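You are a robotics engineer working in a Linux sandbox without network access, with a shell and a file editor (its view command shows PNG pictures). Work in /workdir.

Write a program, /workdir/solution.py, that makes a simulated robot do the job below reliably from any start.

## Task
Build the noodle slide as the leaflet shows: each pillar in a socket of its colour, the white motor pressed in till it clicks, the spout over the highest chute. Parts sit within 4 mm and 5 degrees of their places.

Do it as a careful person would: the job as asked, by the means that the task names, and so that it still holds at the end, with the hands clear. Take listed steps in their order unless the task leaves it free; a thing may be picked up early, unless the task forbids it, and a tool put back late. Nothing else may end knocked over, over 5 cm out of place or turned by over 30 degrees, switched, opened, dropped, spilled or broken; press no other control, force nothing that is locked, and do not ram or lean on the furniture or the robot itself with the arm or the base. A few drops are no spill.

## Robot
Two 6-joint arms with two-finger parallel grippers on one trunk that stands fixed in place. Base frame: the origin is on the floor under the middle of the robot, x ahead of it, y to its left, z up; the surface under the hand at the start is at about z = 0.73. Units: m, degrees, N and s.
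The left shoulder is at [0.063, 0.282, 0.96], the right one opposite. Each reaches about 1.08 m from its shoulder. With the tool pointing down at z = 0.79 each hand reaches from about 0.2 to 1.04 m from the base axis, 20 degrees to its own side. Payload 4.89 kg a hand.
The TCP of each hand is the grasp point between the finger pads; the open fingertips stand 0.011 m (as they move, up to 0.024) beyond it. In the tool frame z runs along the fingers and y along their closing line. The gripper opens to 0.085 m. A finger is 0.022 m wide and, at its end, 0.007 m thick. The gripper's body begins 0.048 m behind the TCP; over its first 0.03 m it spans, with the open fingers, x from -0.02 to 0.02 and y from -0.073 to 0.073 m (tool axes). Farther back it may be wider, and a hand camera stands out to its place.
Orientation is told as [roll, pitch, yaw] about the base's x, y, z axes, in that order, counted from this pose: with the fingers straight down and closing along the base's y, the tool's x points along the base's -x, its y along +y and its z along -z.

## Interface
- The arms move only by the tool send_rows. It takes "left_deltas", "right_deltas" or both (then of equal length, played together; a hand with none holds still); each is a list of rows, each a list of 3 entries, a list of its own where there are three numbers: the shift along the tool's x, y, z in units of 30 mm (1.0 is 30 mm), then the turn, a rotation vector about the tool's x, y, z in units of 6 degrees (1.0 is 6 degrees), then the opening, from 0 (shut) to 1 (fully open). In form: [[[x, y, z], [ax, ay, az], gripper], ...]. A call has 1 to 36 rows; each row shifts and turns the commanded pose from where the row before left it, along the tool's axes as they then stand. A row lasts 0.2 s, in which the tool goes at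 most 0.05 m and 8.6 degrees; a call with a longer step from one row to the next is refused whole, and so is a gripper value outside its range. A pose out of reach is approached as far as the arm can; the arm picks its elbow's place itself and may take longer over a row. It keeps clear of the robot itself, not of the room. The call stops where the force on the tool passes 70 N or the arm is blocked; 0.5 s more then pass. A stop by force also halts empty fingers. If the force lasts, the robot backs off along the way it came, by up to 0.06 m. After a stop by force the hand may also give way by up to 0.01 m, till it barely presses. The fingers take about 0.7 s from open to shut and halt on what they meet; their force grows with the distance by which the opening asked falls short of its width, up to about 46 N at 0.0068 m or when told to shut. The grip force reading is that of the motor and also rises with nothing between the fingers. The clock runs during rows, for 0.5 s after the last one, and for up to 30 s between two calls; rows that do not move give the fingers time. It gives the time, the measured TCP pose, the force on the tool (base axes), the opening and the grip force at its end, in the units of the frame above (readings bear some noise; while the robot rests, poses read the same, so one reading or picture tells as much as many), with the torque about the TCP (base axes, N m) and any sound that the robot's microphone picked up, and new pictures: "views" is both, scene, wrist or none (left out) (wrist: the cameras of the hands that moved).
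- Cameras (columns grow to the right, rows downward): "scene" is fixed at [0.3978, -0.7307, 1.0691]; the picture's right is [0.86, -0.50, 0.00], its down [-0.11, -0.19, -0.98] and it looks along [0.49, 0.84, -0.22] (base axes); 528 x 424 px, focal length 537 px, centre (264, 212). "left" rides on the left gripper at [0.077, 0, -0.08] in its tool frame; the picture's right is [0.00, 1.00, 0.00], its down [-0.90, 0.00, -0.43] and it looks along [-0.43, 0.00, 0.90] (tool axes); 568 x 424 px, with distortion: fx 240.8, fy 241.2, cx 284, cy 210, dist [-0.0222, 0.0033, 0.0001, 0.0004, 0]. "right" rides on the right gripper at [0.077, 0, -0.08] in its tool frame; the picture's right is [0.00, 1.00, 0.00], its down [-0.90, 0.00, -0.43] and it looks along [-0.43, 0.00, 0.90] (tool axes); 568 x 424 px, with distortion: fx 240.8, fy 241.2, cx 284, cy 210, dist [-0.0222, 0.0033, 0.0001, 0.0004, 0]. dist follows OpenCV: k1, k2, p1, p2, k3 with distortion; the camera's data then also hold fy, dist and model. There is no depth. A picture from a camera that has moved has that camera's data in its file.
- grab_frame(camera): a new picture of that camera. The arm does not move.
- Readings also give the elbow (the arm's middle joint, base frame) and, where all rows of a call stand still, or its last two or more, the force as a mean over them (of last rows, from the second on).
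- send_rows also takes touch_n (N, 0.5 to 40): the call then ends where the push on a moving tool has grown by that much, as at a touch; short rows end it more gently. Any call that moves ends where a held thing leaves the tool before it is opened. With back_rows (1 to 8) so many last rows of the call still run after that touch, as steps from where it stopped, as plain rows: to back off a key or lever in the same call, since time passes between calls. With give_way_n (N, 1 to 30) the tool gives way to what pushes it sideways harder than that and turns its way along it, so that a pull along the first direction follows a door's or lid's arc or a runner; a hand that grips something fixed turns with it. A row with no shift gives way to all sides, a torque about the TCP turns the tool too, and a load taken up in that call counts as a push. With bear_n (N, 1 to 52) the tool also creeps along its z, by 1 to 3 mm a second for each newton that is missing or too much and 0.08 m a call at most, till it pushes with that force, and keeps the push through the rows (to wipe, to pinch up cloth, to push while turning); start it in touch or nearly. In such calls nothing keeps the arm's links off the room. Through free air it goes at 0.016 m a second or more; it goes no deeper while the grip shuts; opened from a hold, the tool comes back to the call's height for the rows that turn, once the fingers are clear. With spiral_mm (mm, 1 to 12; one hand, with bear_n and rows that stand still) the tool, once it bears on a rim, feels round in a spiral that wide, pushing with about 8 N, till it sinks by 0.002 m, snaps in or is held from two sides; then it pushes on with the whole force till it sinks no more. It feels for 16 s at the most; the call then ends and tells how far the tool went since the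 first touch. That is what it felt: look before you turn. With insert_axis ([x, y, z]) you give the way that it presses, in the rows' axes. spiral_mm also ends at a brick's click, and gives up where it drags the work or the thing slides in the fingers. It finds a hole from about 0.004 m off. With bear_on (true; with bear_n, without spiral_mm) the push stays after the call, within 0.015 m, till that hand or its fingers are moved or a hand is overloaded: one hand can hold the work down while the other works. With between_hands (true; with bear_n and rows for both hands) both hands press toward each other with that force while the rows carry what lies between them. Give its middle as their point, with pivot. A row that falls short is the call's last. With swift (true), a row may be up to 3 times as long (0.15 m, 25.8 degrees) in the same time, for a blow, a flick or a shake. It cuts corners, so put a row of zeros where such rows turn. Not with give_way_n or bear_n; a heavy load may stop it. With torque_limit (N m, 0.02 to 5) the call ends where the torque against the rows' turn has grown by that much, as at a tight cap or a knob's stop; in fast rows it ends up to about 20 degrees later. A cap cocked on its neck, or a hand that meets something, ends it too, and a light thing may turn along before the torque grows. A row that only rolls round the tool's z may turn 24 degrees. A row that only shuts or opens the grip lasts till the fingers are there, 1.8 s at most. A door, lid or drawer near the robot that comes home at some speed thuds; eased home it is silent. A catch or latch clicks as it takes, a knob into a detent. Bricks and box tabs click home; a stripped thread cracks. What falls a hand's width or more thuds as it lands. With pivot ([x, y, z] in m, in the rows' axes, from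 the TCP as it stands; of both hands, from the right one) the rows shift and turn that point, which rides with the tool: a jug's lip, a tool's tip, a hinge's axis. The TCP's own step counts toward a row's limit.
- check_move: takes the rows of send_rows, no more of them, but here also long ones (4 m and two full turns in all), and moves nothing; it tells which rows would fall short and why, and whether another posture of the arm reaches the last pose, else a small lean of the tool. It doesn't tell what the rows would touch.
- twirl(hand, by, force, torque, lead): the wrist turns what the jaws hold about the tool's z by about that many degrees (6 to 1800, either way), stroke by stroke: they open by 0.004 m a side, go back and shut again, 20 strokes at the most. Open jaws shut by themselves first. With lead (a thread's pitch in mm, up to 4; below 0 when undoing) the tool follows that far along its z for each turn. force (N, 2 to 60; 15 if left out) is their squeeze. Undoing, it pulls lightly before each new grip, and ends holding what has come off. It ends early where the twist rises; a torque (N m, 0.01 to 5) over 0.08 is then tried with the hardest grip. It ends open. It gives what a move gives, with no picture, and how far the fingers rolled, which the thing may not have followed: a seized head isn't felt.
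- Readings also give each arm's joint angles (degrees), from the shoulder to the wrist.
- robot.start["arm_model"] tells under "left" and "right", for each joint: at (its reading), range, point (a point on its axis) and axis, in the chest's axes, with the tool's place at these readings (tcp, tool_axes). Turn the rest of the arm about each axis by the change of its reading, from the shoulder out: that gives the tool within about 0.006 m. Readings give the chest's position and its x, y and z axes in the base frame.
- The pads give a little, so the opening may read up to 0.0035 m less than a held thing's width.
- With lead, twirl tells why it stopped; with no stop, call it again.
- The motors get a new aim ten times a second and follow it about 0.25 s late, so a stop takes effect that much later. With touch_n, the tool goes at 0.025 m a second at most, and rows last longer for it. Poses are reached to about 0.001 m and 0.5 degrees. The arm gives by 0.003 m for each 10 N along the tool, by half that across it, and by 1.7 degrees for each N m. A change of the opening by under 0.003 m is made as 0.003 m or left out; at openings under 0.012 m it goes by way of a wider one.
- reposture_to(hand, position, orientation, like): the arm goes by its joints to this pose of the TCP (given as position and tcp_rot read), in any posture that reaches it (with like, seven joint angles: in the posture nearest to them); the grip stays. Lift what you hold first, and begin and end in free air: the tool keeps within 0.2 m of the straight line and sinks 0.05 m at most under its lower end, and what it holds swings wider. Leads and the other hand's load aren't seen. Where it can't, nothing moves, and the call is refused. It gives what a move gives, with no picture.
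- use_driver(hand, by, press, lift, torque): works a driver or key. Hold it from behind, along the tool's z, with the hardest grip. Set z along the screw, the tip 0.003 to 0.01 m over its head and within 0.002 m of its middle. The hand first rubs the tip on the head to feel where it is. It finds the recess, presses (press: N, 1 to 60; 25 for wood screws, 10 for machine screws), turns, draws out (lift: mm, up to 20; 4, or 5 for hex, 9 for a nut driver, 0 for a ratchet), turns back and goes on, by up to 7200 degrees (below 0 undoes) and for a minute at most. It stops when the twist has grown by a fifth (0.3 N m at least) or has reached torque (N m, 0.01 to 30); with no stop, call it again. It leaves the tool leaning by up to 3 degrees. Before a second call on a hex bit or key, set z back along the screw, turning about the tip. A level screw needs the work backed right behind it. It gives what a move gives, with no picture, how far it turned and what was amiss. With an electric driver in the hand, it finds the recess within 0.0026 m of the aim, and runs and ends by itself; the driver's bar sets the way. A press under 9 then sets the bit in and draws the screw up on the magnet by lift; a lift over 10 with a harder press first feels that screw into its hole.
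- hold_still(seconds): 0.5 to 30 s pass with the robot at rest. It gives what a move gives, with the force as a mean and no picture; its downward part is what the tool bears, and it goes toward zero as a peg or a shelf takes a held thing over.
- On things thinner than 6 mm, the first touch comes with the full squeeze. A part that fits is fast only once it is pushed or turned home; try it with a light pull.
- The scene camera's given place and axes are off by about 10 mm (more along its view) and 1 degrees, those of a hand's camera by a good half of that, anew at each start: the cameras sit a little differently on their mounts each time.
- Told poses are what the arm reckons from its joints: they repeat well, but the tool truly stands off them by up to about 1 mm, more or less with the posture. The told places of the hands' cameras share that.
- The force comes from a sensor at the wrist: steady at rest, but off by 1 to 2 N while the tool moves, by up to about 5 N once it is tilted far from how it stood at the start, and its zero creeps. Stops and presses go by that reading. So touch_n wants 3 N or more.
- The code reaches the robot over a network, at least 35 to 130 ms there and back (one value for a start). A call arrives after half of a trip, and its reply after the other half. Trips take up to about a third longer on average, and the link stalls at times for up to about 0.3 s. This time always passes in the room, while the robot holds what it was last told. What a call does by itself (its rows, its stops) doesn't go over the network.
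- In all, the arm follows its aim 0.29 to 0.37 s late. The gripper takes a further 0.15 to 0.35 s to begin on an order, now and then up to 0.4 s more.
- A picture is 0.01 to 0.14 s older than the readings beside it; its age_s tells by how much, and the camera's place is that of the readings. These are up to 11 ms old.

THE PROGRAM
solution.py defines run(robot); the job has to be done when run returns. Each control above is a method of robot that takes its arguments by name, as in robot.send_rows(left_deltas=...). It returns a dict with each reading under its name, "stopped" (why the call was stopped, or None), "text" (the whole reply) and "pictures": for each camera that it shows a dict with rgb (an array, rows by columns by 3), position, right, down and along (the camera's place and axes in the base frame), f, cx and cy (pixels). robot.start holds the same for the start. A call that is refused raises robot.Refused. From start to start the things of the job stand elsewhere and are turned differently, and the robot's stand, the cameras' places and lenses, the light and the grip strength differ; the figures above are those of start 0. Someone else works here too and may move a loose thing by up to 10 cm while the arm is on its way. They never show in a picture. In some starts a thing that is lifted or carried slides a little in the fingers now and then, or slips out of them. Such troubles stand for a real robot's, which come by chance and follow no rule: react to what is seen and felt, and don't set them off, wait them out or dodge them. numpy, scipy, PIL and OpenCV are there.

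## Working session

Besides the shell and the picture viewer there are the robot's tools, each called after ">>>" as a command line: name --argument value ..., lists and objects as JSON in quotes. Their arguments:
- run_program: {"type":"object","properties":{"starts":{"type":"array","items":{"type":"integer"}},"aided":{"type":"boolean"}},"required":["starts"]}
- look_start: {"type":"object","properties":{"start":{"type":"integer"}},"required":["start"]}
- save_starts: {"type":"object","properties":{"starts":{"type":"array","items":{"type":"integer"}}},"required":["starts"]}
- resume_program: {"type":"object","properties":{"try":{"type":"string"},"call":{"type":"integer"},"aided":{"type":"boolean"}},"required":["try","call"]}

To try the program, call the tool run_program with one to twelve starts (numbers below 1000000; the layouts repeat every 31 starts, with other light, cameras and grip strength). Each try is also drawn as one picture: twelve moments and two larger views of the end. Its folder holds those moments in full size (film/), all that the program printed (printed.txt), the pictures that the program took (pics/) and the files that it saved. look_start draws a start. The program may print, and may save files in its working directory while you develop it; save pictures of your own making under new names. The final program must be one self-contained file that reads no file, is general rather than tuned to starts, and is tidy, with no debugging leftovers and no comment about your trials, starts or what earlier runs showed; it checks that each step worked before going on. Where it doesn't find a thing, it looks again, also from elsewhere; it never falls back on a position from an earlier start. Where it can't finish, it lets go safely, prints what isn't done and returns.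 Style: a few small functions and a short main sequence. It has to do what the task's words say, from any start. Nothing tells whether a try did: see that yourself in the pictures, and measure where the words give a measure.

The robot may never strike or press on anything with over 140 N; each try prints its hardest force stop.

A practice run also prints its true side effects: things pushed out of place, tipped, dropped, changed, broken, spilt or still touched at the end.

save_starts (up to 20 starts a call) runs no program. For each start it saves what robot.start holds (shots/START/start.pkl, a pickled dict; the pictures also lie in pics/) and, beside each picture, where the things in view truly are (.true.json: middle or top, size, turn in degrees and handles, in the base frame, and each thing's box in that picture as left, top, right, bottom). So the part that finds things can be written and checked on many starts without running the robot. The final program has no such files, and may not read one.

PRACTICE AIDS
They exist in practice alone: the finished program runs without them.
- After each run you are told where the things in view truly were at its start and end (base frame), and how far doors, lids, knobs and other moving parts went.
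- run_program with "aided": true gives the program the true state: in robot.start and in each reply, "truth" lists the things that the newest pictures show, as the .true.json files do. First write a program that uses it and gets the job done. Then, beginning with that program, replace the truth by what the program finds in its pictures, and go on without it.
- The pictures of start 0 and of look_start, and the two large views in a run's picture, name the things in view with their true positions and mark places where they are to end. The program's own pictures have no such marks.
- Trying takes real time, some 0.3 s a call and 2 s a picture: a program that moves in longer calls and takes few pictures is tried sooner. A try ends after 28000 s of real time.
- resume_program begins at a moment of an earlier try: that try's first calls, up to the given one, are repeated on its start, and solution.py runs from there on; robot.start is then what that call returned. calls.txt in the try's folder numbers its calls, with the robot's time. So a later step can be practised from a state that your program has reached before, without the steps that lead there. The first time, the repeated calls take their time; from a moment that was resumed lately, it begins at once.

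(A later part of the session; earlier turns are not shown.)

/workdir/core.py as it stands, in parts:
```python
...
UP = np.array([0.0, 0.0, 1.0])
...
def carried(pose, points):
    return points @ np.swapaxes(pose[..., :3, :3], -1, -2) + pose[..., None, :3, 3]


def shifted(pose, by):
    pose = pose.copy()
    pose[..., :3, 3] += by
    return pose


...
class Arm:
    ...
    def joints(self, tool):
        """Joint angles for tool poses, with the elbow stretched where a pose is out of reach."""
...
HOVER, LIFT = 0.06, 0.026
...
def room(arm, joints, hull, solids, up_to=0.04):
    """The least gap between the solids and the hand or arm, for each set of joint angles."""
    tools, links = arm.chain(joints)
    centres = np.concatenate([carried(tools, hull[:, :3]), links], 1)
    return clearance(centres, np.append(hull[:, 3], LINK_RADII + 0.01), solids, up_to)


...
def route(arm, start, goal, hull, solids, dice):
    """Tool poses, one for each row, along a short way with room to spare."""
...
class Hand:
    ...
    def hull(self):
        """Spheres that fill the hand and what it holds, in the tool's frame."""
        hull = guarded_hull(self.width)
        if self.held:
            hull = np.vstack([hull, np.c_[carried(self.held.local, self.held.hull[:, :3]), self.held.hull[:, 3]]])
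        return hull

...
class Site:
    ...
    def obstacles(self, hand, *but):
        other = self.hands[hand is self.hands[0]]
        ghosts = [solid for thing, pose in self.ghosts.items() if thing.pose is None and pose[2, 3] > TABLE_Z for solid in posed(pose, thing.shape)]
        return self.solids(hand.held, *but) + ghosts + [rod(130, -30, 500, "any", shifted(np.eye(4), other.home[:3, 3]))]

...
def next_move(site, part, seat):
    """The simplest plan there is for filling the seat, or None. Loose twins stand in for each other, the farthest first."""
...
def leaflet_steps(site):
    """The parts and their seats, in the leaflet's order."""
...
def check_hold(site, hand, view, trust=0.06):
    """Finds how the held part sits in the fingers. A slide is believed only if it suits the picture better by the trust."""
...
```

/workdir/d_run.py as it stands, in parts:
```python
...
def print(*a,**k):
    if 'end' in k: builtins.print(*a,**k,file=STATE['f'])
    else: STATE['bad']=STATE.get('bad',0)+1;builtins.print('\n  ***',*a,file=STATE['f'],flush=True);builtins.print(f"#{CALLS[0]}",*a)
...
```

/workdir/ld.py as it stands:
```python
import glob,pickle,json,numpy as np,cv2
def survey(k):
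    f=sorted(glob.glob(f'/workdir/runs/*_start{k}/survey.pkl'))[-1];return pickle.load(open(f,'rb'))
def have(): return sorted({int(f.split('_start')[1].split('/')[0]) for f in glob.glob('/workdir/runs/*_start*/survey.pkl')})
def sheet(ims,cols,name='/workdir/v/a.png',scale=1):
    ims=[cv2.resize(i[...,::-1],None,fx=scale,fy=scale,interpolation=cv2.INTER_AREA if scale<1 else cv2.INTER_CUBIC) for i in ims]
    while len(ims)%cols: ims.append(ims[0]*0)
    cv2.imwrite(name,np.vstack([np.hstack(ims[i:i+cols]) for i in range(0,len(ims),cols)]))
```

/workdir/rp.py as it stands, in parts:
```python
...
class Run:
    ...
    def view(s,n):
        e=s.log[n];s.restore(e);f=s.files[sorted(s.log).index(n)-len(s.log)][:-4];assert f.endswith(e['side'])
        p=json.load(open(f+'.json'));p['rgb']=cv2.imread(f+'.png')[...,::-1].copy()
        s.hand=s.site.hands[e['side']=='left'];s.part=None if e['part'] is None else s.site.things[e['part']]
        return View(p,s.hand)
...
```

>>> run_program --starts '[0,2,6,11,12,14,15,29]' --aided true

```text
start 0: the program ran to its end; ended at 1075 s after 497 calls; force stops 0; side effects: none; picture: runs/015_start0/film.png
truly, at the start (base frame, m): noodle slide tub middle [0.783, 0.184, 0.748], turned 6.0 degrees; blue-banded pillar middle [0.874, -0.065, 0.83], turned -90.0 degrees; blue-banded pillar middle [0.874, -0.245, 0.83], turned -90.0 degrees; bamboo chute middle [0.72, 0.461, 0.768], turned -91.0 degrees; white-banded pillar middle [0.798, -0.065, 0.807], turned -90.0 degrees; white-banded pillar middle [0.874, -0.185, 0.807], turned -90.0 degrees; bamboo chute middle [0.79, 0.46, 0.768], turned -91.0 degrees; yellow-banded pillar middle [0.722, -0.125, 0.783], turned -90.0 degrees; yellow-banded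 pillar middle [0.722, -0.245, 0.783], turned -90.0 degrees; bamboo chute middle [0.86, 0.459, 0.768], turned -91.0 degrees; red-banded pillar middle [0.99, -0.203, 0.755], turned 65.0 degrees; red-banded pillar middle [0.98, -0.268, 0.755], turned 67.0 degrees; bamboo chute middle [0.93, 0.459, 0.768], turned -91.0 degrees; riser pipe middle [0.798, -0.125, 0.798], turned -90.0 degrees; riser pipe middle [0.798, -0.245, 0.798], turned -90.0 degrees; noodle basket middle [0.638, 0.556, 0.75], turned 35.0 degrees
truly, at the end (base frame, m): noodle slide tub middle [0.783, 0.183, 0.748], turned 6.0 degrees; blue-banded pillar middle [0.774, 0.268, 0.837], turned -54.0 degrees; blue-banded pillar middle [0.843, 0.275, 0.837], turned -53.0 degrees; bamboo chute middle [0.79, 0.27, 0.95], turned 6.0 degrees; white-banded pillar middle [0.894, 0.225, 0.814], turned -69.0 degrees; white-banded pillar middle [0.901, 0.156, 0.814], turned -174.0 degrees; bamboo chute middle [0.896, 0.209, 0.903], turned -84.0 degrees; yellow-banded pillar middle [0.851, 0.105, 0.79], turned -69.0 degrees; yellow-banded pillar middle [0.781, 0.098, 0.79], turned -84.0 degrees; bamboo chute middle [0.834, 0.104, 0.856], turned -174.0 degrees; red-banded pillar middle [0.731, 0.148, 0.767], turned 59.0 degrees; red-banded pillar middle [0.724, 0.217, 0.767], turned 117.0 degrees; bamboo chute middle [0.729, 0.165, 0.809], turned 96.0 degrees; riser pipe middle [0.656, 0.256, 0.831], turned -69.0 degrees; riser pipe middle [0.656, 0.256, 0.931], turned -54.0 degrees; noodle basket middle [0.719, 0.269, 0.762], turned -49.0 degrees
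#497 cpu 91 real 1605 MB 225

start 2: the program ran to its end; ended at 1386 s after 596 calls; force stops 0; side effects: none; picture: runs/015_start2/film.png
truly, at the start (base frame, m): noodle slide tub middle [0.768, 0.156, 0.748], turned -89.0 degrees; blue-banded pillar middle [0.9, -0.054, 0.83], turned -91.0 degrees; blue-banded pillar middle [0.896, -0.234, 0.83], turned -91.0 degrees; bamboo chute middle [0.63, 0.482, 0.768], turned -81.0 degrees; white-banded pillar middle [0.824, -0.052, 0.807], turned -91.0 degrees; white-banded pillar middle [0.897, -0.174, 0.807], turned -91.0 degrees; bamboo chute middle [0.699, 0.494, 0.768], turned -81.0 degrees; yellow-banded pillar middle [0.747, -0.11, 0.783], turned -91.0 degrees; yellow-banded pillar middle [0.744, -0.23, 0.783], turned -91.0 degrees; bamboo chute middle [0.768, 0.505, 0.768], turned -81.0 degrees; red-banded pillar middle [0.534, -0.054, 0.755], turned 41.0 degrees; red-banded pillar middle [0.857, -0.365, 0.755], turned -130.0 degrees; bamboo chute middle [0.837, 0.516, 0.768], turned -81.0 degrees; riser pipe middle [0.823, -0.112, 0.798], turned -91.0 degrees; riser pipe middle [0.82, -0.232, 0.798], turned -91.0 degrees; noodle basket middle [0.541, 0.528, 0.75], turned -17.0 degrees
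truly, at the end (base frame, m): noodle slide tub middle [0.768, 0.156, 0.748], turned -89.0 degrees; blue-banded pillar middle [0.855, 0.088, 0.837], turned -150.0 degrees; blue-banded pillar middle [0.853, 0.158, 0.837], turned -45.0 degrees; bamboo chute middle [0.853, 0.141, 0.95], turned -89.0 degrees; white-banded pillar middle [0.801, 0.041, 0.814], turned -89.0 degrees; white-banded pillar middle [0.73, 0.04, 0.814], turned -135.0 degrees; bamboo chute middle [0.784, 0.041, 0.903], turned -178.0 degrees; yellow-banded pillar middle [0.682, 0.164, 0.79], turned -14.0 degrees; yellow-banded pillar middle [0.684, 0.094, 0.79], turned -60.0 degrees; bamboo chute middle [0.684, 0.111, 0.856], turned 91.0 degrees; red-banded pillar middle [0.807, 0.212, 0.767], turned 73.0 degrees; red-banded pillar middle [0.736, 0.21, 0.767], turned -98.0 degrees; bamboo chute middle [0.753, 0.21, 0.809], turned 2.0 degrees; riser pipe middle [0.85, 0.276, 0.831], turned -105.0 degrees; riser pipe middle [0.85, 0.275, 0.931], turned -105.0 degrees; noodle basket middle [0.86, 0.214, 0.762], turned -15.0 degrees
#420 spout: it is not where it was; trying again
#451 spout: it is not where it was; trying again
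#506 spout: it does not sit right; trying again
#566 spout: the spout is not to be found; trying again
#595 spout: it is not where it was; trying again
#596 enough
#596 cpu 118 real 1865 MB 291

start 6: the program ran to its end; ended at 1461 s after 674 calls; force stops 0; side effects: none; picture: runs/015_start6/film.png
truly, at the start (base frame, m): noodle slide tub middle [0.676, 0.037, 0.748], turned -95.0 degrees; blue-banded pillar middle [0.76, -0.195, 0.83], turned -84.0 degrees; blue-banded pillar middle [0.778, -0.374, 0.83], turned -84.0 degrees; bamboo chute middle [0.609, 0.344, 0.768], turned -78.0 degrees; white-banded pillar middle [0.684, -0.202, 0.807], turned -84.0 degrees; white-banded pillar middle [0.772, -0.314, 0.807], turned -84.0 degrees; bamboo chute middle [0.677, 0.359, 0.768], turned -78.0 degrees; yellow-banded pillar middle [0.615, -0.27, 0.783], turned -84.0 degrees; yellow-banded pillar middle [0.627, -0.389, 0.783], turned -84.0 degrees; bamboo chute middle [0.746, 0.373, 0.768], turned -78.0 degrees; red-banded pillar middle [0.47, 0.058, 0.755], turned 11.0 degrees; red-banded pillar middle [0.474, -0.353, 0.755], turned -172.0 degrees; bamboo chute middle [0.814, 0.388, 0.768], turned -78.0 degrees; riser pipe middle [0.691, -0.262, 0.798], turned -84.0 degrees; riser pipe middle [0.703, -0.382, 0.798], turned -84.0 degrees; noodle basket middle [0.518, 0.268, 0.75], turned -100.0 degrees
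truly, at the end (base frame, m): noodle slide tub middle [0.676, 0.037, 0.748], turned -95.0 degrees; blue-banded pillar middle [0.76, 0.031, 0.837], turned -14.0 degrees; blue-banded pillar middle [0.755, -0.039, 0.837], turned 15.0 degrees; bamboo chute middle [0.759, 0.014, 0.95], turned -94.0 degrees; white-banded pillar middle [0.697, -0.08, 0.814], turned -74.0 degrees; white-banded pillar middle [0.627, -0.075, 0.814], turned 166.0 degrees; bamboo chute middle [0.68, -0.079, 0.903], turned 175.0 degrees; yellow-banded pillar middle [0.586, -0.016, 0.791], turned -57.0 degrees; yellow-banded pillar middle [0.591, 0.054, 0.791], turned 17.0 degrees; bamboo chute middle [0.586, 0.0, 0.857], turned 87.0 degrees; red-banded pillar middle [0.72, 0.089, 0.767], turned 24.0 degrees; red-banded pillar middle [0.65, 0.096, 0.768], turned -129.0 degrees; bamboo chute middle [0.664, 0.102, 0.813], turned -9.0 degrees; riser pipe middle [0.77, 0.148, 0.931], turned -104.0 degrees; riser pipe middle [0.77, 0.149, 0.831], turned -103.0 degrees; noodle basket middle [0.773, 0.084, 0.762], turned -120.0 degrees
#490 black pillar: the right hand did not arrive: stopped in row 21 (right hand): the held thing left the tool; the commanded pose is now the measured one; trying again
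#490 black pillar: it has left the fingers; trying again
#553 black pillar: the black pillar is not to be found; trying again
#613 black pillar: the black pillar is not to be found; trying again
#673 black pillar: the black pillar is not to be found; trying again
#674 enough
#674 cpu 170 real 1990 MB 305

start 11: the program ran to its end; ended at 1014 s after 468 calls; force stops 0; side effects: none; picture: runs/015_start11/film.png
truly, at the start (base frame, m): noodle slide tub middle [0.71, 0.075, 0.748], turned -90.0 degrees; blue-banded pillar middle [0.832, -0.143, 0.83], turned -87.0 degrees; blue-banded pillar middle [0.842, -0.323, 0.83], turned -87.0 degrees; bamboo chute middle [0.667, 0.372, 0.768], turned -77.0 degrees; white-banded pillar middle [0.756, -0.147, 0.807], turned -87.0 degrees; white-banded pillar middle [0.839, -0.263, 0.807], turned -87.0 degrees; bamboo chute middle [0.735, 0.388, 0.768], turned -77.0 degrees; yellow-banded pillar middle [0.684, -0.211, 0.783], turned -87.0 degrees; yellow-banded pillar middle [0.69, -0.331, 0.783], turned -87.0 degrees; bamboo chute middle [0.804, 0.403, 0.768], turned -77.0 degrees; red-banded pillar middle [0.581, -0.415, 0.755], turned 165.0 degrees; red-banded pillar middle [0.662, -0.4, 0.755], turned -158.0 degrees; bamboo chute middle [0.872, 0.419, 0.768], turned -77.0 degrees; riser pipe middle [0.76, -0.207, 0.798], turned -87.0 degrees; riser pipe middle [0.766, -0.327, 0.798], turned -87.0 degrees; noodle basket middle [0.561, 0.299, 0.75], turned -83.0 degrees
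truly, at the end (base frame, m): noodle slide tub middle [0.71, 0.075, 0.748], turned -90.0 degrees; blue-banded pillar middle [0.796, 0.075, 0.837], turned -27.0 degrees; blue-banded pillar middle [0.796, 0.005, 0.837], turned 4.0 degrees; bamboo chute middle [0.795, 0.059, 0.95], turned -90.0 degrees; white-banded pillar middle [0.74, -0.04, 0.814], turned -87.0 degrees; white-banded pillar middle [0.67, -0.039, 0.814], turned -131.0 degrees; bamboo chute middle [0.724, -0.039, 0.903], turned 180.0 degrees; yellow-banded pillar middle [0.625, 0.015, 0.79], turned -57.0 degrees; yellow-banded pillar middle [0.625, 0.085, 0.79], turned 3.0 degrees; bamboo chute middle [0.625, 0.032, 0.856], turned 90.0 degrees; red-banded pillar middle [0.751, 0.13, 0.767], turned -179.0 degrees; red-banded pillar middle [0.68, 0.13, 0.767], turned -142.0 degrees; bamboo chute middle [0.697, 0.131, 0.809], turned 0.0 degrees; riser pipe middle [0.795, 0.194, 0.931], turned 4.0 degrees; riser pipe middle [0.795, 0.193, 0.831], turned -71.0 degrees; noodle basket middle [0.804, 0.131, 0.762], turned -52.0 degrees
#468 cpu 90 real 1605 MB 226

start 12: the program ran to its end; ended at 1558 s after 691 calls; force stops 0; side effects: slide spout on the floor; picture: runs/015_start12/film.png
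truly, at the start (base frame, m): noodle slide tub middle [0.833, 0.133, 0.748], turned -86.0 degrees; blue-banded pillar middle [0.924, -0.115, 0.83], turned -90.0 degrees; blue-banded pillar middle [0.924, -0.295, 0.83], turned -90.0 degrees; bamboo chute middle [0.758, 0.452, 0.768], turned -95.0 degrees; white-banded pillar middle [0.848, -0.115, 0.807], turned -90.0 degrees; white-banded pillar middle [0.924, -0.235, 0.807], turned -90.0 degrees; bamboo chute middle [0.827, 0.445, 0.768], turned -95.0 degrees; yellow-banded pillar middle [0.772, -0.175, 0.783], turned -90.0 degrees; yellow-banded pillar middle [0.772, -0.295, 0.783], turned -90.0 degrees; bamboo chute middle [0.897, 0.439, 0.768], turned -95.0 degrees; red-banded pillar middle [0.993, -0.242, 0.755], turned -117.0 degrees; red-banded pillar middle [0.626, -0.215, 0.755], turned 136.0 degrees; bamboo chute middle [0.967, 0.433, 0.768], turned -95.0 degrees; riser pipe middle [0.848, -0.175, 0.798], turned -90.0 degrees; riser pipe middle [0.848, -0.295, 0.798], turned -90.0 degrees; noodle basket middle [0.62, 0.196, 0.75], turned -131.0 degrees
truly, at the end (base frame, m): noodle slide tub middle [0.833, 0.133, 0.748], turned -86.0 degrees; blue-banded pillar middle [0.923, 0.069, 0.837], turned -146.0 degrees; blue-banded pillar middle [0.918, 0.139, 0.837], turned -70.0 degrees; bamboo chute middle [0.919, 0.122, 0.95], turned -86.0 degrees; white-banded pillar middle [0.871, 0.02, 0.814], turned -86.0 degrees; white-banded pillar middle [0.801, 0.015, 0.814], turned -116.0 degrees; bamboo chute middle [0.854, 0.019, 0.903], turned -176.0 degrees; yellow-banded pillar middle [0.747, 0.136, 0.79], turned 35.0 degrees; yellow-banded pillar middle [0.752, 0.067, 0.79], turned -99.0 degrees;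 bamboo chute middle [0.751, 0.084, 0.856], turned 94.0 degrees; red-banded pillar middle [0.869, 0.191, 0.767], turned 175.0 degrees; red-banded pillar middle [0.799, 0.185, 0.767], turned 171.0 degrees; bamboo chute middle [0.816, 0.187, 0.809], turned 4.0 degrees; riser pipe middle [0.909, 0.257, 0.931], turned -116.0 degrees; riser pipe middle [0.909, 0.256, 0.831], turned -77.0 degrees; noodle basket middle [0.921, 0.195, 0.762], turned -81.0 degrees
#448 spout: it does not sit right; trying again
#508 spout: the spout is not to be found; trying again
#567 spout: the spout is not to be found; trying again
#629 spout: the spout is not to be found; trying again
#690 spout: the spout is not to be found; trying again
#691 enough
#691 cpu 149 real 2138 MB 337

start 14: the program ran to its end; ended at 1054 s after 480 calls; force stops 0; side effects: none; picture: runs/015_start14/film.png
truly, at the start (base frame, m): noodle slide tub middle [0.746, 0.061, 0.748], turned -84.0 degrees; blue-banded pillar middle [0.889, -0.154, 0.83], turned -88.0 degrees; blue-banded pillar middle [0.896, -0.334, 0.83], turned -88.0 degrees; bamboo chute middle [0.71, 0.385, 0.768], turned -76.0 degrees; white-banded pillar middle [0.814, -0.157, 0.807], turned -88.0 degrees; white-banded pillar middle [0.894, -0.274, 0.807], turned -88.0 degrees; bamboo chute middle [0.778, 0.401, 0.768], turned -76.0 degrees; yellow-banded pillar middle [0.74, -0.22, 0.783], turned -88.0 degrees; yellow-banded pillar middle [0.744, -0.34, 0.783], turned -88.0 degrees; bamboo chute middle [0.846, 0.418, 0.768], turned -76.0 degrees; red-banded pillar middle [0.836, -0.442, 0.755], turned 160.0 degrees; red-banded pillar middle [0.993, -0.049, 0.755], turned -133.0 degrees; bamboo chute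 middle [0.914, 0.434, 0.768], turned -76.0 degrees; riser pipe middle [0.816, -0.217, 0.798], turned -88.0 degrees; riser pipe middle [0.82, -0.337, 0.798], turned -88.0 degrees; noodle basket middle [0.608, 0.304, 0.75], turned -8.0 degrees
truly, at the end (base frame, m): noodle slide tub middle [0.746, 0.061, 0.748], turned -84.0 degrees; blue-banded pillar middle [0.83, 0.071, 0.837], turned -36.0 degrees; blue-banded pillar middle [0.839, 0.001, 0.837], turned 14.0 degrees; bamboo chute middle [0.832, 0.054, 0.95], turned -84.0 degrees; white-banded pillar middle [0.789, -0.049, 0.814], turned -70.0 degrees; white-banded pillar middle [0.719, -0.057, 0.814], turned -127.0 degrees; bamboo chute middle [0.772, -0.051, 0.903], turned -174.0 degrees; yellow-banded pillar middle [0.669, -0.008, 0.79], turned -66.0 degrees; yellow-banded pillar middle [0.66, 0.062, 0.79], turned 9.0 degrees; bamboo chute middle [0.666, 0.009, 0.856], turned 96.0 degrees; red-banded pillar middle [0.78, 0.12, 0.767], turned -167.0 degrees; red-banded pillar middle [0.71, 0.113, 0.767], turned -122.0 degrees; bamboo chute middle [0.727, 0.115, 0.809], turned 6.0 degrees; riser pipe middle [0.817, 0.188, 0.931], turned -97.0 degrees; riser pipe middle [0.817, 0.188, 0.831], turned -98.0 degrees; noodle basket middle [0.832, 0.126, 0.762], turned 44.0 degrees
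#480 cpu 86 real 1544 MB 226

start 15: the program ran to its end; ended at 688 s after 306 calls; force stops 0; side effects: slide red1 on the floor; picture: runs/015_start15/film.png
truly, at the start (base frame, m): noodle slide tub middle [0.67, 0.11, 0.748], turned -90.0 degrees; blue-banded pillar middle [0.774, -0.115, 0.83], turned -90.0 degrees; blue-banded pillar middle [0.774, -0.295, 0.83], turned -90.0 degrees; bamboo chute middle [0.611, 0.438, 0.768], turned -85.0 degrees; white-banded pillar middle [0.698, -0.115, 0.807], turned -90.0 degrees; white-banded pillar middle [0.774, -0.235, 0.807], turned -90.0 degrees; bamboo chute middle [0.681, 0.444, 0.768], turned -85.0 degrees; yellow-banded pillar middle [0.622, -0.175, 0.783], turned -90.0 degrees; yellow-banded pillar middle [0.622, -0.295, 0.783], turned -90.0 degrees; bamboo chute middle [0.751, 0.45, 0.768], turned -85.0 degrees; red-banded pillar middle [0.881, 0.08, 0.755], turned 22.0 degrees; red-banded pillar middle [0.877, -0.226, 0.755], turned 103.0 degrees; bamboo chute middle [0.821, 0.456, 0.768], turned -85.0 degrees; riser pipe middle [0.698, -0.175, 0.798], turned -90.0 degrees; riser pipe middle [0.698, -0.295, 0.798], turned -90.0 degrees; noodle basket middle [0.52, 0.323, 0.75], turned -126.0 degrees
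truly, at the end (base frame, m): noodle slide tub middle [0.67, 0.11, 0.748], turned -90.0 degrees; blue-banded pillar middle [0.774, -0.115, 0.83], turned -90.0 degrees; blue-banded pillar middle [0.774, -0.295, 0.83], turned -90.0 degrees; bamboo chute middle [0.611, 0.438, 0.768], turned -85.0 degrees; white-banded pillar middle [0.698, -0.115, 0.807], turned -90.0 degrees; white-banded pillar middle [0.774, -0.235, 0.807], turned -90.0 degrees; bamboo chute middle [0.681, 0.444, 0.768], turned -85.0 degrees; yellow-banded pillar middle [0.622, -0.175, 0.783], turned -90.0 degrees; yellow-banded pillar middle [0.622, -0.295, 0.783], turned -90.0 degrees; bamboo chute middle [0.751, 0.45, 0.768], turned -85.0 degrees; red-banded pillar middle [0.64, 0.165, 0.767], turned 21.0 degrees; bamboo chute middle [0.821, 0.456, 0.768], turned -85.0 degrees; riser pipe middle [0.698, -0.175, 0.798], turned -90.0 degrees; riser pipe middle [0.698, -0.295, 0.798], turned -90.0 degrees; noodle basket middle [0.763, 0.165, 0.762], turned -141.0 degrees; water spout middle [0.607, -0.39, 0.74], turned -175.0 degrees
#126 red pillar: the right hand did not arrive: stopped in row 9 (right hand): the held thing left the tool; the commanded pose is now the measured one; trying again
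#126 red pillar: it has left the fingers; trying again
#187 red pillar: the red pillar is not to be found; trying again
#246 red pillar: the red pillar is not to be found; trying again
#305 red pillar: the red pillar is not to be found; trying again
#306 enough
#306 cpu 68 real 759 MB 304

start 29: the program ran to its end; ended at 1161 s after 527 calls; force stops 0; side effects: none; picture: runs/015_start29/film.png
truly, at the start (base frame, m): noodle slide tub middle [0.77, 0.01, 0.748], turned -90.0 degrees; blue-banded pillar middle [0.851, -0.201, 0.83], turned -90.0 degrees; blue-banded pillar middle [0.851, -0.381, 0.83], turned -90.0 degrees; bamboo chute middle [0.583, 0.079, 0.761], turned 96.0 degrees; white-banded pillar middle [0.775, -0.201, 0.807], turned -90.0 degrees; white-banded pillar middle [0.851, -0.321, 0.807], turned -90.0 degrees; bamboo chute middle [0.8, 0.346, 0.768], turned -90.0 degrees; yellow-banded pillar middle [0.699, -0.261, 0.783], turned -90.0 degrees; yellow-banded pillar middle [0.699, -0.381, 0.783], turned -90.0 degrees; bamboo chute middle [0.87, 0.346, 0.768], turned -90.0 degrees; red-banded pillar middle [0.992, 0.033, 0.755], turned -13.0 degrees; red-banded pillar middle [1.023, -0.073, 0.755], turned 167.0 degrees; bamboo chute middle [0.94, 0.346, 0.768], turned -90.0 degrees; riser pipe middle [0.775, -0.261, 0.798], turned -90.0 degrees; riser pipe middle [0.775, -0.381, 0.798], turned -90.0 degrees; noodle basket middle [0.609, 0.287, 0.75], turned 69.0 degrees
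truly, at the end (base frame, m): noodle slide tub middle [0.77, 0.01, 0.748], turned -90.0 degrees; blue-banded pillar middle [0.855, 0.01, 0.837], turned -60.0 degrees; blue-banded pillar middle [0.855, -0.06, 0.837], turned 0.0 degrees; bamboo chute middle [0.855, -0.007, 0.95], turned -90.0 degrees; white-banded pillar middle [0.8, -0.105, 0.814], turned -105.0 degrees; white-banded pillar middle [0.73, -0.105, 0.814], turned -45.0 degrees; bamboo chute middle [0.783, -0.105, 0.903], turned 180.0 degrees; yellow-banded pillar middle [0.685, 0.02, 0.79], turned -30.0 degrees; yellow-banded pillar middle [0.685, -0.05, 0.79], turned -45.0 degrees; bamboo chute middle [0.685, -0.033, 0.856], turned 90.0 degrees; red-banded pillar middle [0.74, 0.065, 0.767], turned 7.0 degrees; red-banded pillar middle [0.81, 0.065, 0.767], turned 126.0 degrees; bamboo chute middle [0.757, 0.065, 0.809], turned 0.0 degrees; riser pipe middle [0.855, 0.128, 0.831], turned -120.0 degrees; riser pipe middle [0.855, 0.128, 0.931], turned -46.0 degrees; noodle basket middle [0.863, 0.065, 0.762], turned 99.0 degrees
#527 cpu 100 real 1677 MB 226
```

View /workdir/runs/015_start0/film.png

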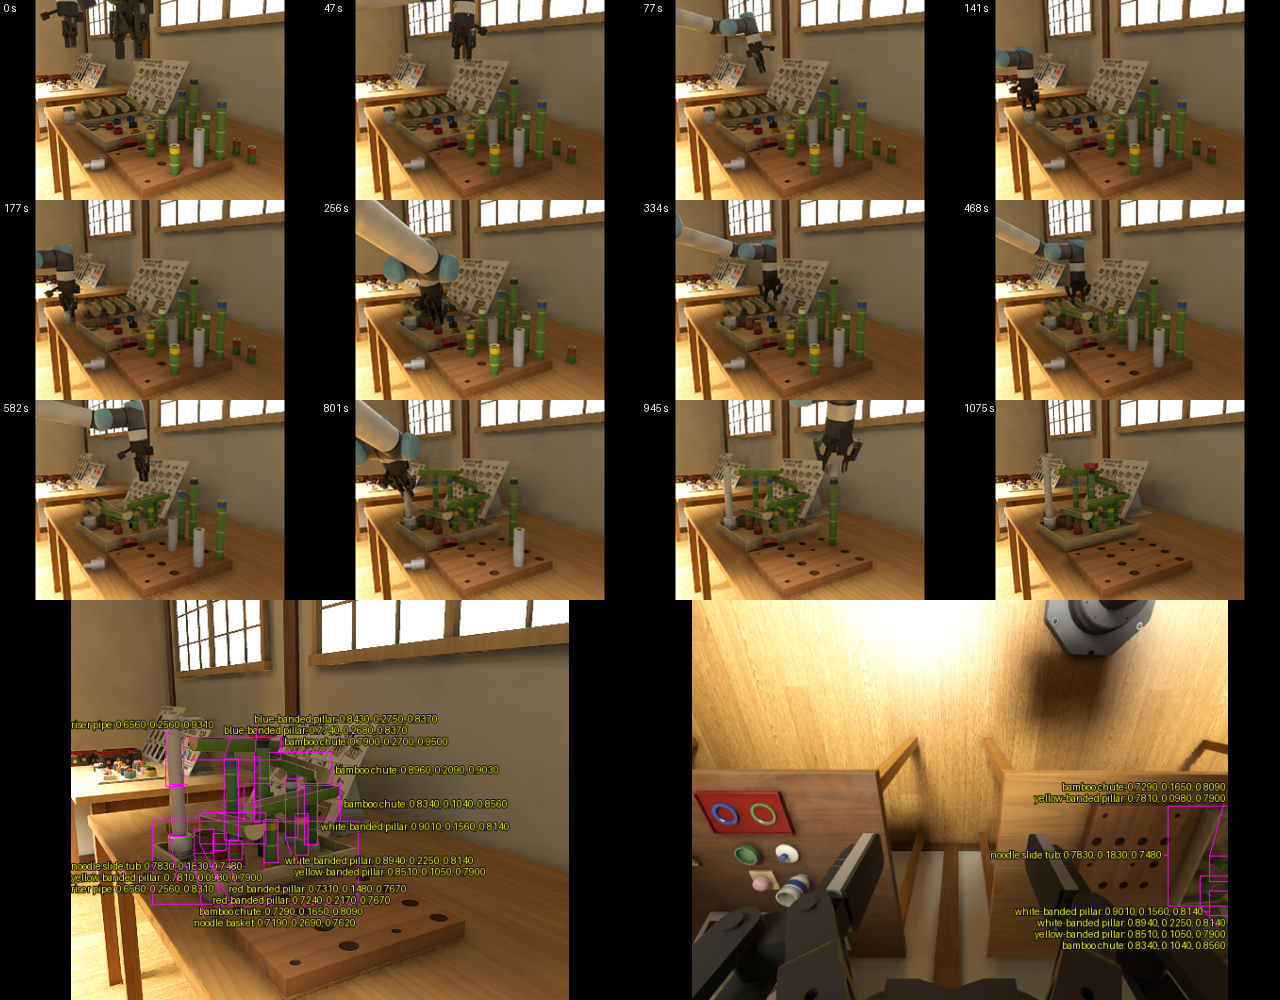

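```bash
cd /workdir; cp solution.py keep_015.py; cut -c1-330 runs/015_start0/log.txt; for k in 2 12; do echo; echo == $k; grep -A30 -m1 's spout' runs/015_start$k/log.txt | cut -c1-330; done
```

```text
tub75 lea44 bla42 blu49 blu48 whi50 whi48 yel47 yel45 dis52 red51 red46 chu56 chu55 chu58 chu51 ris51 ris50 mot54 bas60 spo33 pil68 chu38 
#41 101s basket l0/0 [637.6 556.4 751.1]  ght#45:55/0.5/0d f6:0.8 ght#49:54/0.2/0d f30:0.2 hold#54:53/0.7/0.0d w57.2 
    put hold#56:47/0.1/-0.0d tub:73/0.4 f5:5.9 tub:77/0.2 ted#62:58/1.0/0d miss1.0/0.3 
#62 161s motor l0/0 [614.4 436.  755.4]  ght#65:54/0.2/0d f6:0.6 ght#68:53/0.4/1d f30:0.4 hold#73:52/0.9/-0.2d w45.6 
    put hold#75:49/0.1/0.1d tub:74/0.8 f14:6.9 tub:76/0.9 ted#80:50/1.8/0d miss1.8/0.1 f10:4.1 <#84 heard: snap > bear30 [-0.4  0.  -1.2] F [-7.   1.8 30.8] 
#89 213s red pillar r15/15 [ 989.2 -201.7  755.6]  ght#93:59/0.6/0d f6:1.0 ght#97:61/0.4/0d f30:0.5 hold#102:60/0.6/-0.8d w22.4 
    put hold#104:55/1.0/0.6d tub:71/0.6 f14:4.4 tub:70/0.2 ted#112:48/0.5/0d miss0.5/0.3 
#112 264s red pillar r15/15 [ 979.7 -267.3  755.9]  ght#114:61/0.9/0d f6:0.6 ght#118:61/0.4/0d f30:0.2 hold#121:59/1.6/-0.4d w23.6 
    put hold#123:56/0.8/0.5d tub:68/0.6 f14:4.4 tub:69/0.2 ted#130:56/0.9/2d miss0.9/1.5 
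#130 308s chute l0/0 [929.2 459.  768.9]  ght#134:66/0.6/0d f6:0.8 ght#138:62/0.2/0d f30:0.5 hold#143:53/0.2/-0.0d w41.6 
    put hold#145:50/0.1/-0.1d tub:78/1.2 f14:6.1 tub:78/0.5 ted#153:62/1.2/0d miss1.2/0.1 
#153 360s yellow pillar r7/7 [ 722.2 -244.2  783.3]  ght#156:60/0.7/0d f6:0.4 ght#160:60/0.5/0d f30:0.8 hold#163:56/0.7/-0.1d w24.0 
    put hold#165:57/0.4/-0.1d tub:69/0.2 f14:4.7 tub:69/0.3 ted#172:50/1.1/1d miss1.1/0.6 
#172 402s yellow pillar l0/0 [ 721.8 -124.7  783.6]  ght#176:58/0.7/0d f6:0.2 ght#179:59/0.3/0d f30:0.5 hold#182:54/0.5/-0.3d w23.6 
    put hold#184:58/0.6/-0.2d tub:76/0.8 f14:5.8 tub:77/0.2 ted#193:55/0.9/0d miss0.9/0.5 
#193 451s chute l0/0 [859.4 459.5 769. ]  ght#196:66/0.3/0d f6:0.7 ght#199:63/0.2/0d f30:0.4 hold#204:55/0.4/0.0d w42.0 
    put hold#206:51/0.1/-0.0d tub:73/0.2 f14:5.8 tub:72/0.3 ted#214:62/1.3/0d miss1.3/0.1 
#214 491s white pillar l45/45 [ 874.  -184.7  806.9]  ght#217:60/0.9/0d f6:0.5 ght#221:56/0.2/0d f30:0.5 hold#226:61/0.9/-0.6d w24.0 
    put hold#229:55/0.7/-0.3d tub:62/0.3 f14:5.7 tub:65/0.1 ted#238:61/1.1/1d miss1.1/0.7 
#238 542s white pillar l7/7 [797.4 -64.5 807.3]  ght#240:62/1.1/0d f6:0.9 ght#243:58/0.2/0d f30:1.3 hold#248:56/1.1/0.1d w23.6 
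    put hold#250:58/0.1/0.0d tub:72/0.5 f14:4.7 tub:71/0.5 ted#258:60/1.6/1d miss1.6/0.6 
#258 582s chute l15/15 [789.3 460.5 769. ]  ght#261:65/0.4/0d f6:0.5 ght#264:63/0.2/0d f30:0.3 hold#269:54/0.2/0.1d w42.0 
    put hold#271:47/0.1/-0.1d tub:63/1.0 f14:6.0 tub:65/0.6 ted#279:62/1.3/0d miss1.3/0.3 
#279 622s blue pillar l45/45 [ 873.6 -244.3  830.7]  ght#282:62/0.8/0d f6:1.2 ght#286:60/0.3/0d f30:0.2 hold#291:65/1.3/-0.3d w23.6 
    put hold#293:65/0.2/0.1d tub:58/0.9 f14:5.4 tub:63/0.3 ted#302:65/0.7/0d miss0.7/0.3 
#302 671s blue pillar l22/22 [873.3 -64.8 830.9]  ght#304:66/0.7/0d f6:0.2 ght#308:66/0.4/0d f30:0.8 hold#312:65/0.7/-0.1d w23.6 
    put hold#314:60/0.2/-0.1d tub:59/0.5 f14:5.7 tub:60/0.7 ted#321:62/1.0/0d miss1.0/0.1 
#321 710s chute l0/0 [719.3 461.2 768.9]  ght#324:66/0.3/0d f6:0.5 ght#328:62/0.2/0d f30:0.3 hold#331:54/0.5/-0.1d w41.6 
    put hold#333:50/0.2/0.1d tub:52/0.4 f14:6.0 tub:52/0.5 ted#342:56/1.3/0d miss1.3/0.2 
#342 752s riser r22/22 [ 797.8 -124.2  798. ]  ght#346:68/0.7/0d f6:0.5 ght#350:62/0.7/0d f30:0.9 SLID#355:60/5.2/1.6d 
  TRUTH#355 riser [ 798. -125.  846.] tilt1 off [ 4.   1.8 -3. ] w27.6 
    put hold#357:49/1.1/1.1d tub:53/1.7 mot:43/0.4 hold#360:58/0.6/1.8d tub:52/0.6 mot:35/0.0 SLID#363:52/1.2/2.4d 
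  TRUTH#363 riser [658. 257. 863.] tilt4 off [-3.9 -2.  -1.7] tub:53/0.1 mot:34/0.3 SLID#365:53/5.8/-3.7d tub:51/0.2 mot:42/0.3 f14:7.0 tub:51/0.5 mot:52/1.2 ted#375:56/1.5/0d miss1.5/0.5 
#375 811s riser r15/15 [ 797.6 -244.4  797.9]  ght#377:64/0.8/1d f6:0.7 ght#381:61/0.7/0d f30:0.4 hold#384:59/0.5/-0.0d w28.0 
    put hold#386:55/0.2/0.0d tub:49/0.3 ris:68/1.0 f14:5.1 tub:51/0.6 ris:58/0.4 ted#394:59/2.1/0d miss2.1/0.1 
#394 849s spout r40/50 [581.6 -41.6 739.8] STATION ght#396:51/0.4/1d f6:0.7 ght#400:52/0.1/0d f30:1.0 hold#405:41/0.6/-0.2d w27.6 
    put hold#407:28/0.4/0.1d bla:56/1.2 f14:9.6 f20:9.1 f28:8.9 bla:60/0.1 ted#422:26/3.6/3d miss3.6/2.8 bla:60/0.1 ted#425:37/3.4/3d miss3.4/3.2 
#425 932s spout r27/30 [ 888.  -101.   984.3]  ght#428:55/0.9/0d f6:0.6 ght#431:46/0.3/0d f30:1.0 hold#436:43/0.5/-0.8d w28.0 
    put hold#438:35/0.3/1.5d tub:54/0.6 ris:60/1.4 hold#441:38/0.6/0.6d tub:53/0.2 ris:62/1.1 f14:5.5 tub:52/0.2 ris:59/1.1 ted#450:45/1.3/1d miss1.3/0.8 
#450 978s black pillar r31/30 [ 875.1 -125.3  854.2]  ght#453:58/1.5/1d f6:1.2 ght#457:60/0.3/0d f30:1.0 hold#462:59/2.4/1.0d w23.6 
    put hold#464:56/2.5/0.5d tub:55/0.1 f14:2.6 tub:58/0.5 ted#472:54/2.4/0d miss2.4/0.3 
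#472 1022s dish r11/45 [713.1   3.4 746. ]  ght#475:50/1.3/3d f6:0.8 ght#479:48/0.4/1d f30:0.4 hold#484:40/1.2/-0.4d w55.6 
    put hold#486:37/1.5/-0.6d tub:62/0.2 bla:57/2.1 hold#488:38/0.9/-0.1d tub:60/0.6 bla:48/1.9 f14:4.2 tub:53/0.8 bla:56/0.6 ted#495:67/1.8/0d miss1.8/0.3 
  *** cpu 91 real 1605 MB 225

== 2
#384 840s spout r40/50 [ 649.3 -314.5  739.1] STATION ght#388:49/0.3/0d f6:1.0 ght#390:49/0.5/0d f30:0.5 hold#394:39/0.3/-0.3d w27.6 
    put hold#396:31/0.7/0.0d bla:58/3.1 f14:8.7 f20:8.3 f28:8.2 bla:57/0.6 ted#412:14/2.5/1d miss2.5/1.1 bla:52/3.8 ted#415:29/1.4/1d miss1.4/1.4 bla:65/0.0 ted#417:32/1.5/1d miss1.5/1.2 
#417 930s spout l45/45 [875.3 -98.8 982. ]  ght#420:23/0.7/0d 
  *** spout: it is not where it was; trying again

#447 1008s spout l46/45 [875.1 -98.6 984.2]  ght#451:29/0.6/1d 
  *** spout: it is not where it was; trying again

#478 1089s spout l32/30 [875.2 -98.8 984.5]  ght#482:35/0.4/0d f6:0.7 ght#486:31/0.4/0d f30:0.6 hold#491:25/0.2/-0.9d w27.6 
    put hold#493:21/0.4/-0.7d ris:57/0.8 f14:5.9 ris:52/0.7 ted#501:24/1.0/1d miss1.0/0.6 tub:46/0.7 ris:54/0.9 ted#504:24/1.1/1d miss1.1/0.8 tub:49/0.2 ris:55/0.6 ted#506:22/0.9/0d miss0.9/0.5 
  *** spout: it does not sit right; trying again

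  *** spout: the spout is not to be found; trying again

#591 1355s spout r15/15 [1035.2 -510.   765.9] STATION ght#595:7/5.9/0d 
  *** spout: it is not where it was; trying again

  *** enough

  *** cpu 118 real 1865 MB 291

== 12
#424 889s spout r40/40 [1046.9 -151.9  741.1] STATION ght#427:50/0.6/0d f6:0.5 ght#430:49/0.2/0d f30:0.6 hold#435:45/0.8/0.4d w27.5 
    put hold#437:43/0.3/0.0d f5:3.3 <#441 heard: thud > ted#443:3/2.0/0d miss2.0/0.4 ted#446:3/4.7/1d miss4.7/1.4 ted#448:2/6.4/2d miss6.4/2.0 
  *** spout: it does not sit right; trying again

  *** spout: the spout is not to be found; trying again

  *** spout: the spout is not to be found; trying again

  *** spout: the spout is not to be found; trying again

  *** spout: the spout is not to be found; trying again

  *** enough

  *** cpu 149 real 2138 MB 337
```

```bash
cd /workdir; grep -B3 -A6 'left the tool' runs/015_start15/log.txt | cut -c1-300 | head -14; grep -B3 -A8 'left the tool' runs/015_start6/log.txt | cut -c1-300| head -16; grep -h SLID runs/015_start*/log.txt | grep -o 'SLID[^ ]*' | tr '\n' ' '; for k in 0 2 6 11 12 14 15 29; do echo -n "$k: "; awk '/^#[0-9]+ [0-9]+s/{p=$3} /SLID/{match($0,/SLID[^ ]*/); printf "%s %s; ", p, substr($0,RSTART,RLENGTH)}' runs/015_start$k/log.txt; echo; done; sed -n 122,128p runs/015_start15/calls.txt | cut -c1-250; sed -n 487,492p runs/015_start6/calls.txt | cut -c1-250; ls runs/015_start15/film
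```

```text
    put hold#103:56/1.1/0.3d tub:78/0.2 f14:4.8 tub:80/0.3 ted#112:52/1.5/0d miss1.5/0.3 
#112 249s red pillar r0/0 [ 877.3 -225.   756.1]  ght#116:51/0.4/0d f6:0.9 ght#120:54/0.4/0d f30:0.2 hold#125:53/0.6/-0.6d w24.0 
    put 
  !#126 stopped in row 9 (right hand): the held thing left the tool; the commanded pose is now the measured one F [ 0.5 -0.4 -0.4] w 0.0 <#126 heard: thud > 
  *** red pillar: the right hand did not arrive: stopped in row 9 (right hand): the held thing left the tool; the commanded pose is now the measured one; trying again

  *** red pillar: it has left the fingers; trying again
<#127 heard: thud > 
  TRUTH#129 red [  77. -208.   12.] tilt90 off [563.2 372.3 755. ] 
  TRUTH#131 red [-354. -353.   12.] tilt90 off [994.2 517.3 755. ] 
  *** red pillar: the red pillar is not to be found; trying again
    put hold#469:17/0.9/-1.0d ris:52/0.7 f14:5.2 ris:44/0.4 ted#478:31/0.7/1d miss0.7/0.6 
#478 1016s black pillar r0/0 [ 767.6 -253.2  853.9]  ght#481:58/3.4/0d f6:0.3 ght#484:60/0.1/0d f30:1.0 SLID#489:60/22.2/-1.1d w23.2 
    put 
  !#490 stopped in row 21 (right hand): the held thing left the tool; the commanded pose is now the measured one F [ 0.5 -0.3  0.4] w 0.0 <#490 heard: thud > 
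  *** black pillar: the right hand did not arrive: stopped in row 21 (right hand): the held thing left the tool; the commanded pose is now the measured one; trying again

  *** black pillar: it has left the fingers; trying again

  TRUTH#493 chute [664. 102. 813.] tilt17 off [ 3.5 -8.1 -4.1] 
  *** black pillar: the black pillar is not to be found; trying again

  *** black pillar: the black pillar is not to be found; trying again

SLID#355:60/5.2/1.6d SLID#363:52/1.2/2.4d SLID#365:53/5.8/-3.7d SLID#349:58/5.1/2.1d SLID#416:51/3.3/1.1d SLID#386:59/7.7/2.9d SLID#407:29/3.4/1.2d SLID#152:47/9.4/-6.8d SLID#489:60/22.2/-1.1d 0: riser SLID#355:60/5.2/1.6d; riser SLID#363:52/1.2/2.4d; riser SLID#365:53/5.8/-3.7d; 
2: 
6: chute SLID#152:47/9.4/-6.8d; black SLID#489:60/22.2/-1.1d; 
11: riser SLID#349:58/5.1/2.1d; spout SLID#416:51/3.3/1.1d; 
12: 
14: riser SLID#386:59/7.7/2.9d; spout SLID#407:29/3.4/1.2d; 
15: 
29: 
122 270.4 s send_rows
123 272.7 s send_rows
124 275.8 s send_rows
125 275.9 s grab_frame
126 279.2 s send_rows
127 281.0 s send_rows
128 283.7 s send_rows
487 1031.5 s send_rows
488 1034.5 s send_rows
489 1034.5 s grab_frame
490 1041.7 s send_rows
491 1044.4 s send_rows
492 1047.0 s send_rows
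00_0s.png
01_34s.png
02_68s.png
03_98s.png
04_145s.png
05_190s.png
06_229s.png
07_288s.png
08_361s.png
09_451s.png
10_571s.png
11_688s.png
```

View /workdir/runs/015_start6/film.png

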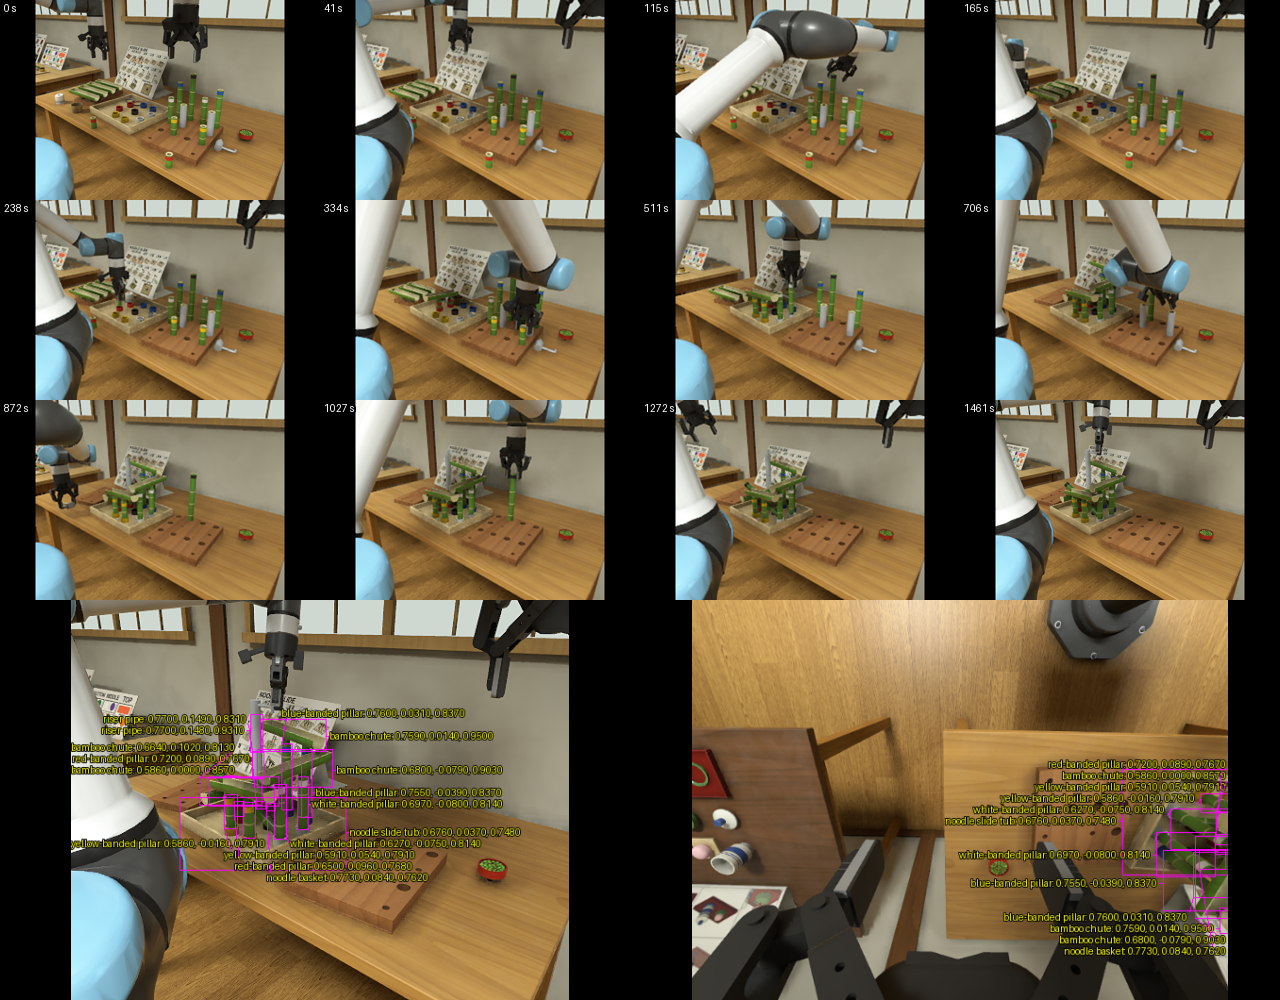

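```bash
cd /workdir; cat > t32.py <<'EOF'
from rp import *
for name,n,row in(('15',125,9),('6',489,21)):
    R=Run('015_start'+name);site=R.site;v=R.view(n);h=v.hand;p=R.part
    check_hold(site,h,v)
    steps=leaflet_steps(site);seat=[s for q,s in steps if q is p][0]
    mv=next_move(site,p,seat);goal=shifted(mv.tool,(p.depth+LIFT)*UP);hull=h.hull()
    P=np.array(route(h.arm,h.pose,goal,hull,site.obstacles(h),site.dice));g=room(h.arm,h.arm.joints(P),hull,site.obstacles(h),.1)
    print(name,len(P),'top in tool',carried(p.local,np.array([0,0,p.shape[0].high[2]]))*1e3)
    for i in range(0,len(P),2): print(i+1,((P[i]@p.local)[:3,3]*1e3).round(),round(g[i]*1e3))
R=Run('015_start12');site=R.site;v=R.view(437);print(R.part.centre,site.area);ims=[v.rgb];v=R.view(443);ims.append(v.rgb);sheet(ims,2)
EOF
python t32.py
```

```text
15 22 top in tool [[ 0.16 -0.17  3.73]]
1 [ 881. -224.  803.] 29
3 [ 882. -224.  885.] 46
5 [ 878. -224.  926.] 65
7 [ 864. -144.  900.] 49
9 [849. -91. 883.] 26
11 [825. -27. 860.] 54
13 [789.  48. 833.] 66
15 [752. 108. 811.] 33
17 [736. 131. 802.] 19
19 [719. 153. 793.] 11
21 [710. 164. 788.] 13
6 23 top in tool [[-0.25  0.15 19.77]]
1 [ 771. -254.  770.] 10
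3 [ 776. -253.  811.] 51
5 [ 771. -254.  893.] 100
7 [ 768. -254.  907.] 100
9 [ 740. -177.  939.] 62
11 [ 699. -106.  970.] 31
13 [648. -43. 999.] 73
15 [ 629.  -23. 1008.] 87
17 [660.  -5. 930.] 38
19 [674.   5. 846.] 49
21 [674.   8. 788.] 25
23 [674.   8. 788.] 25
[ 0.6  -0.    0.79] [[ 0.61 -0.38  0.74]
 [ 1.22  0.56  0.98]]
```

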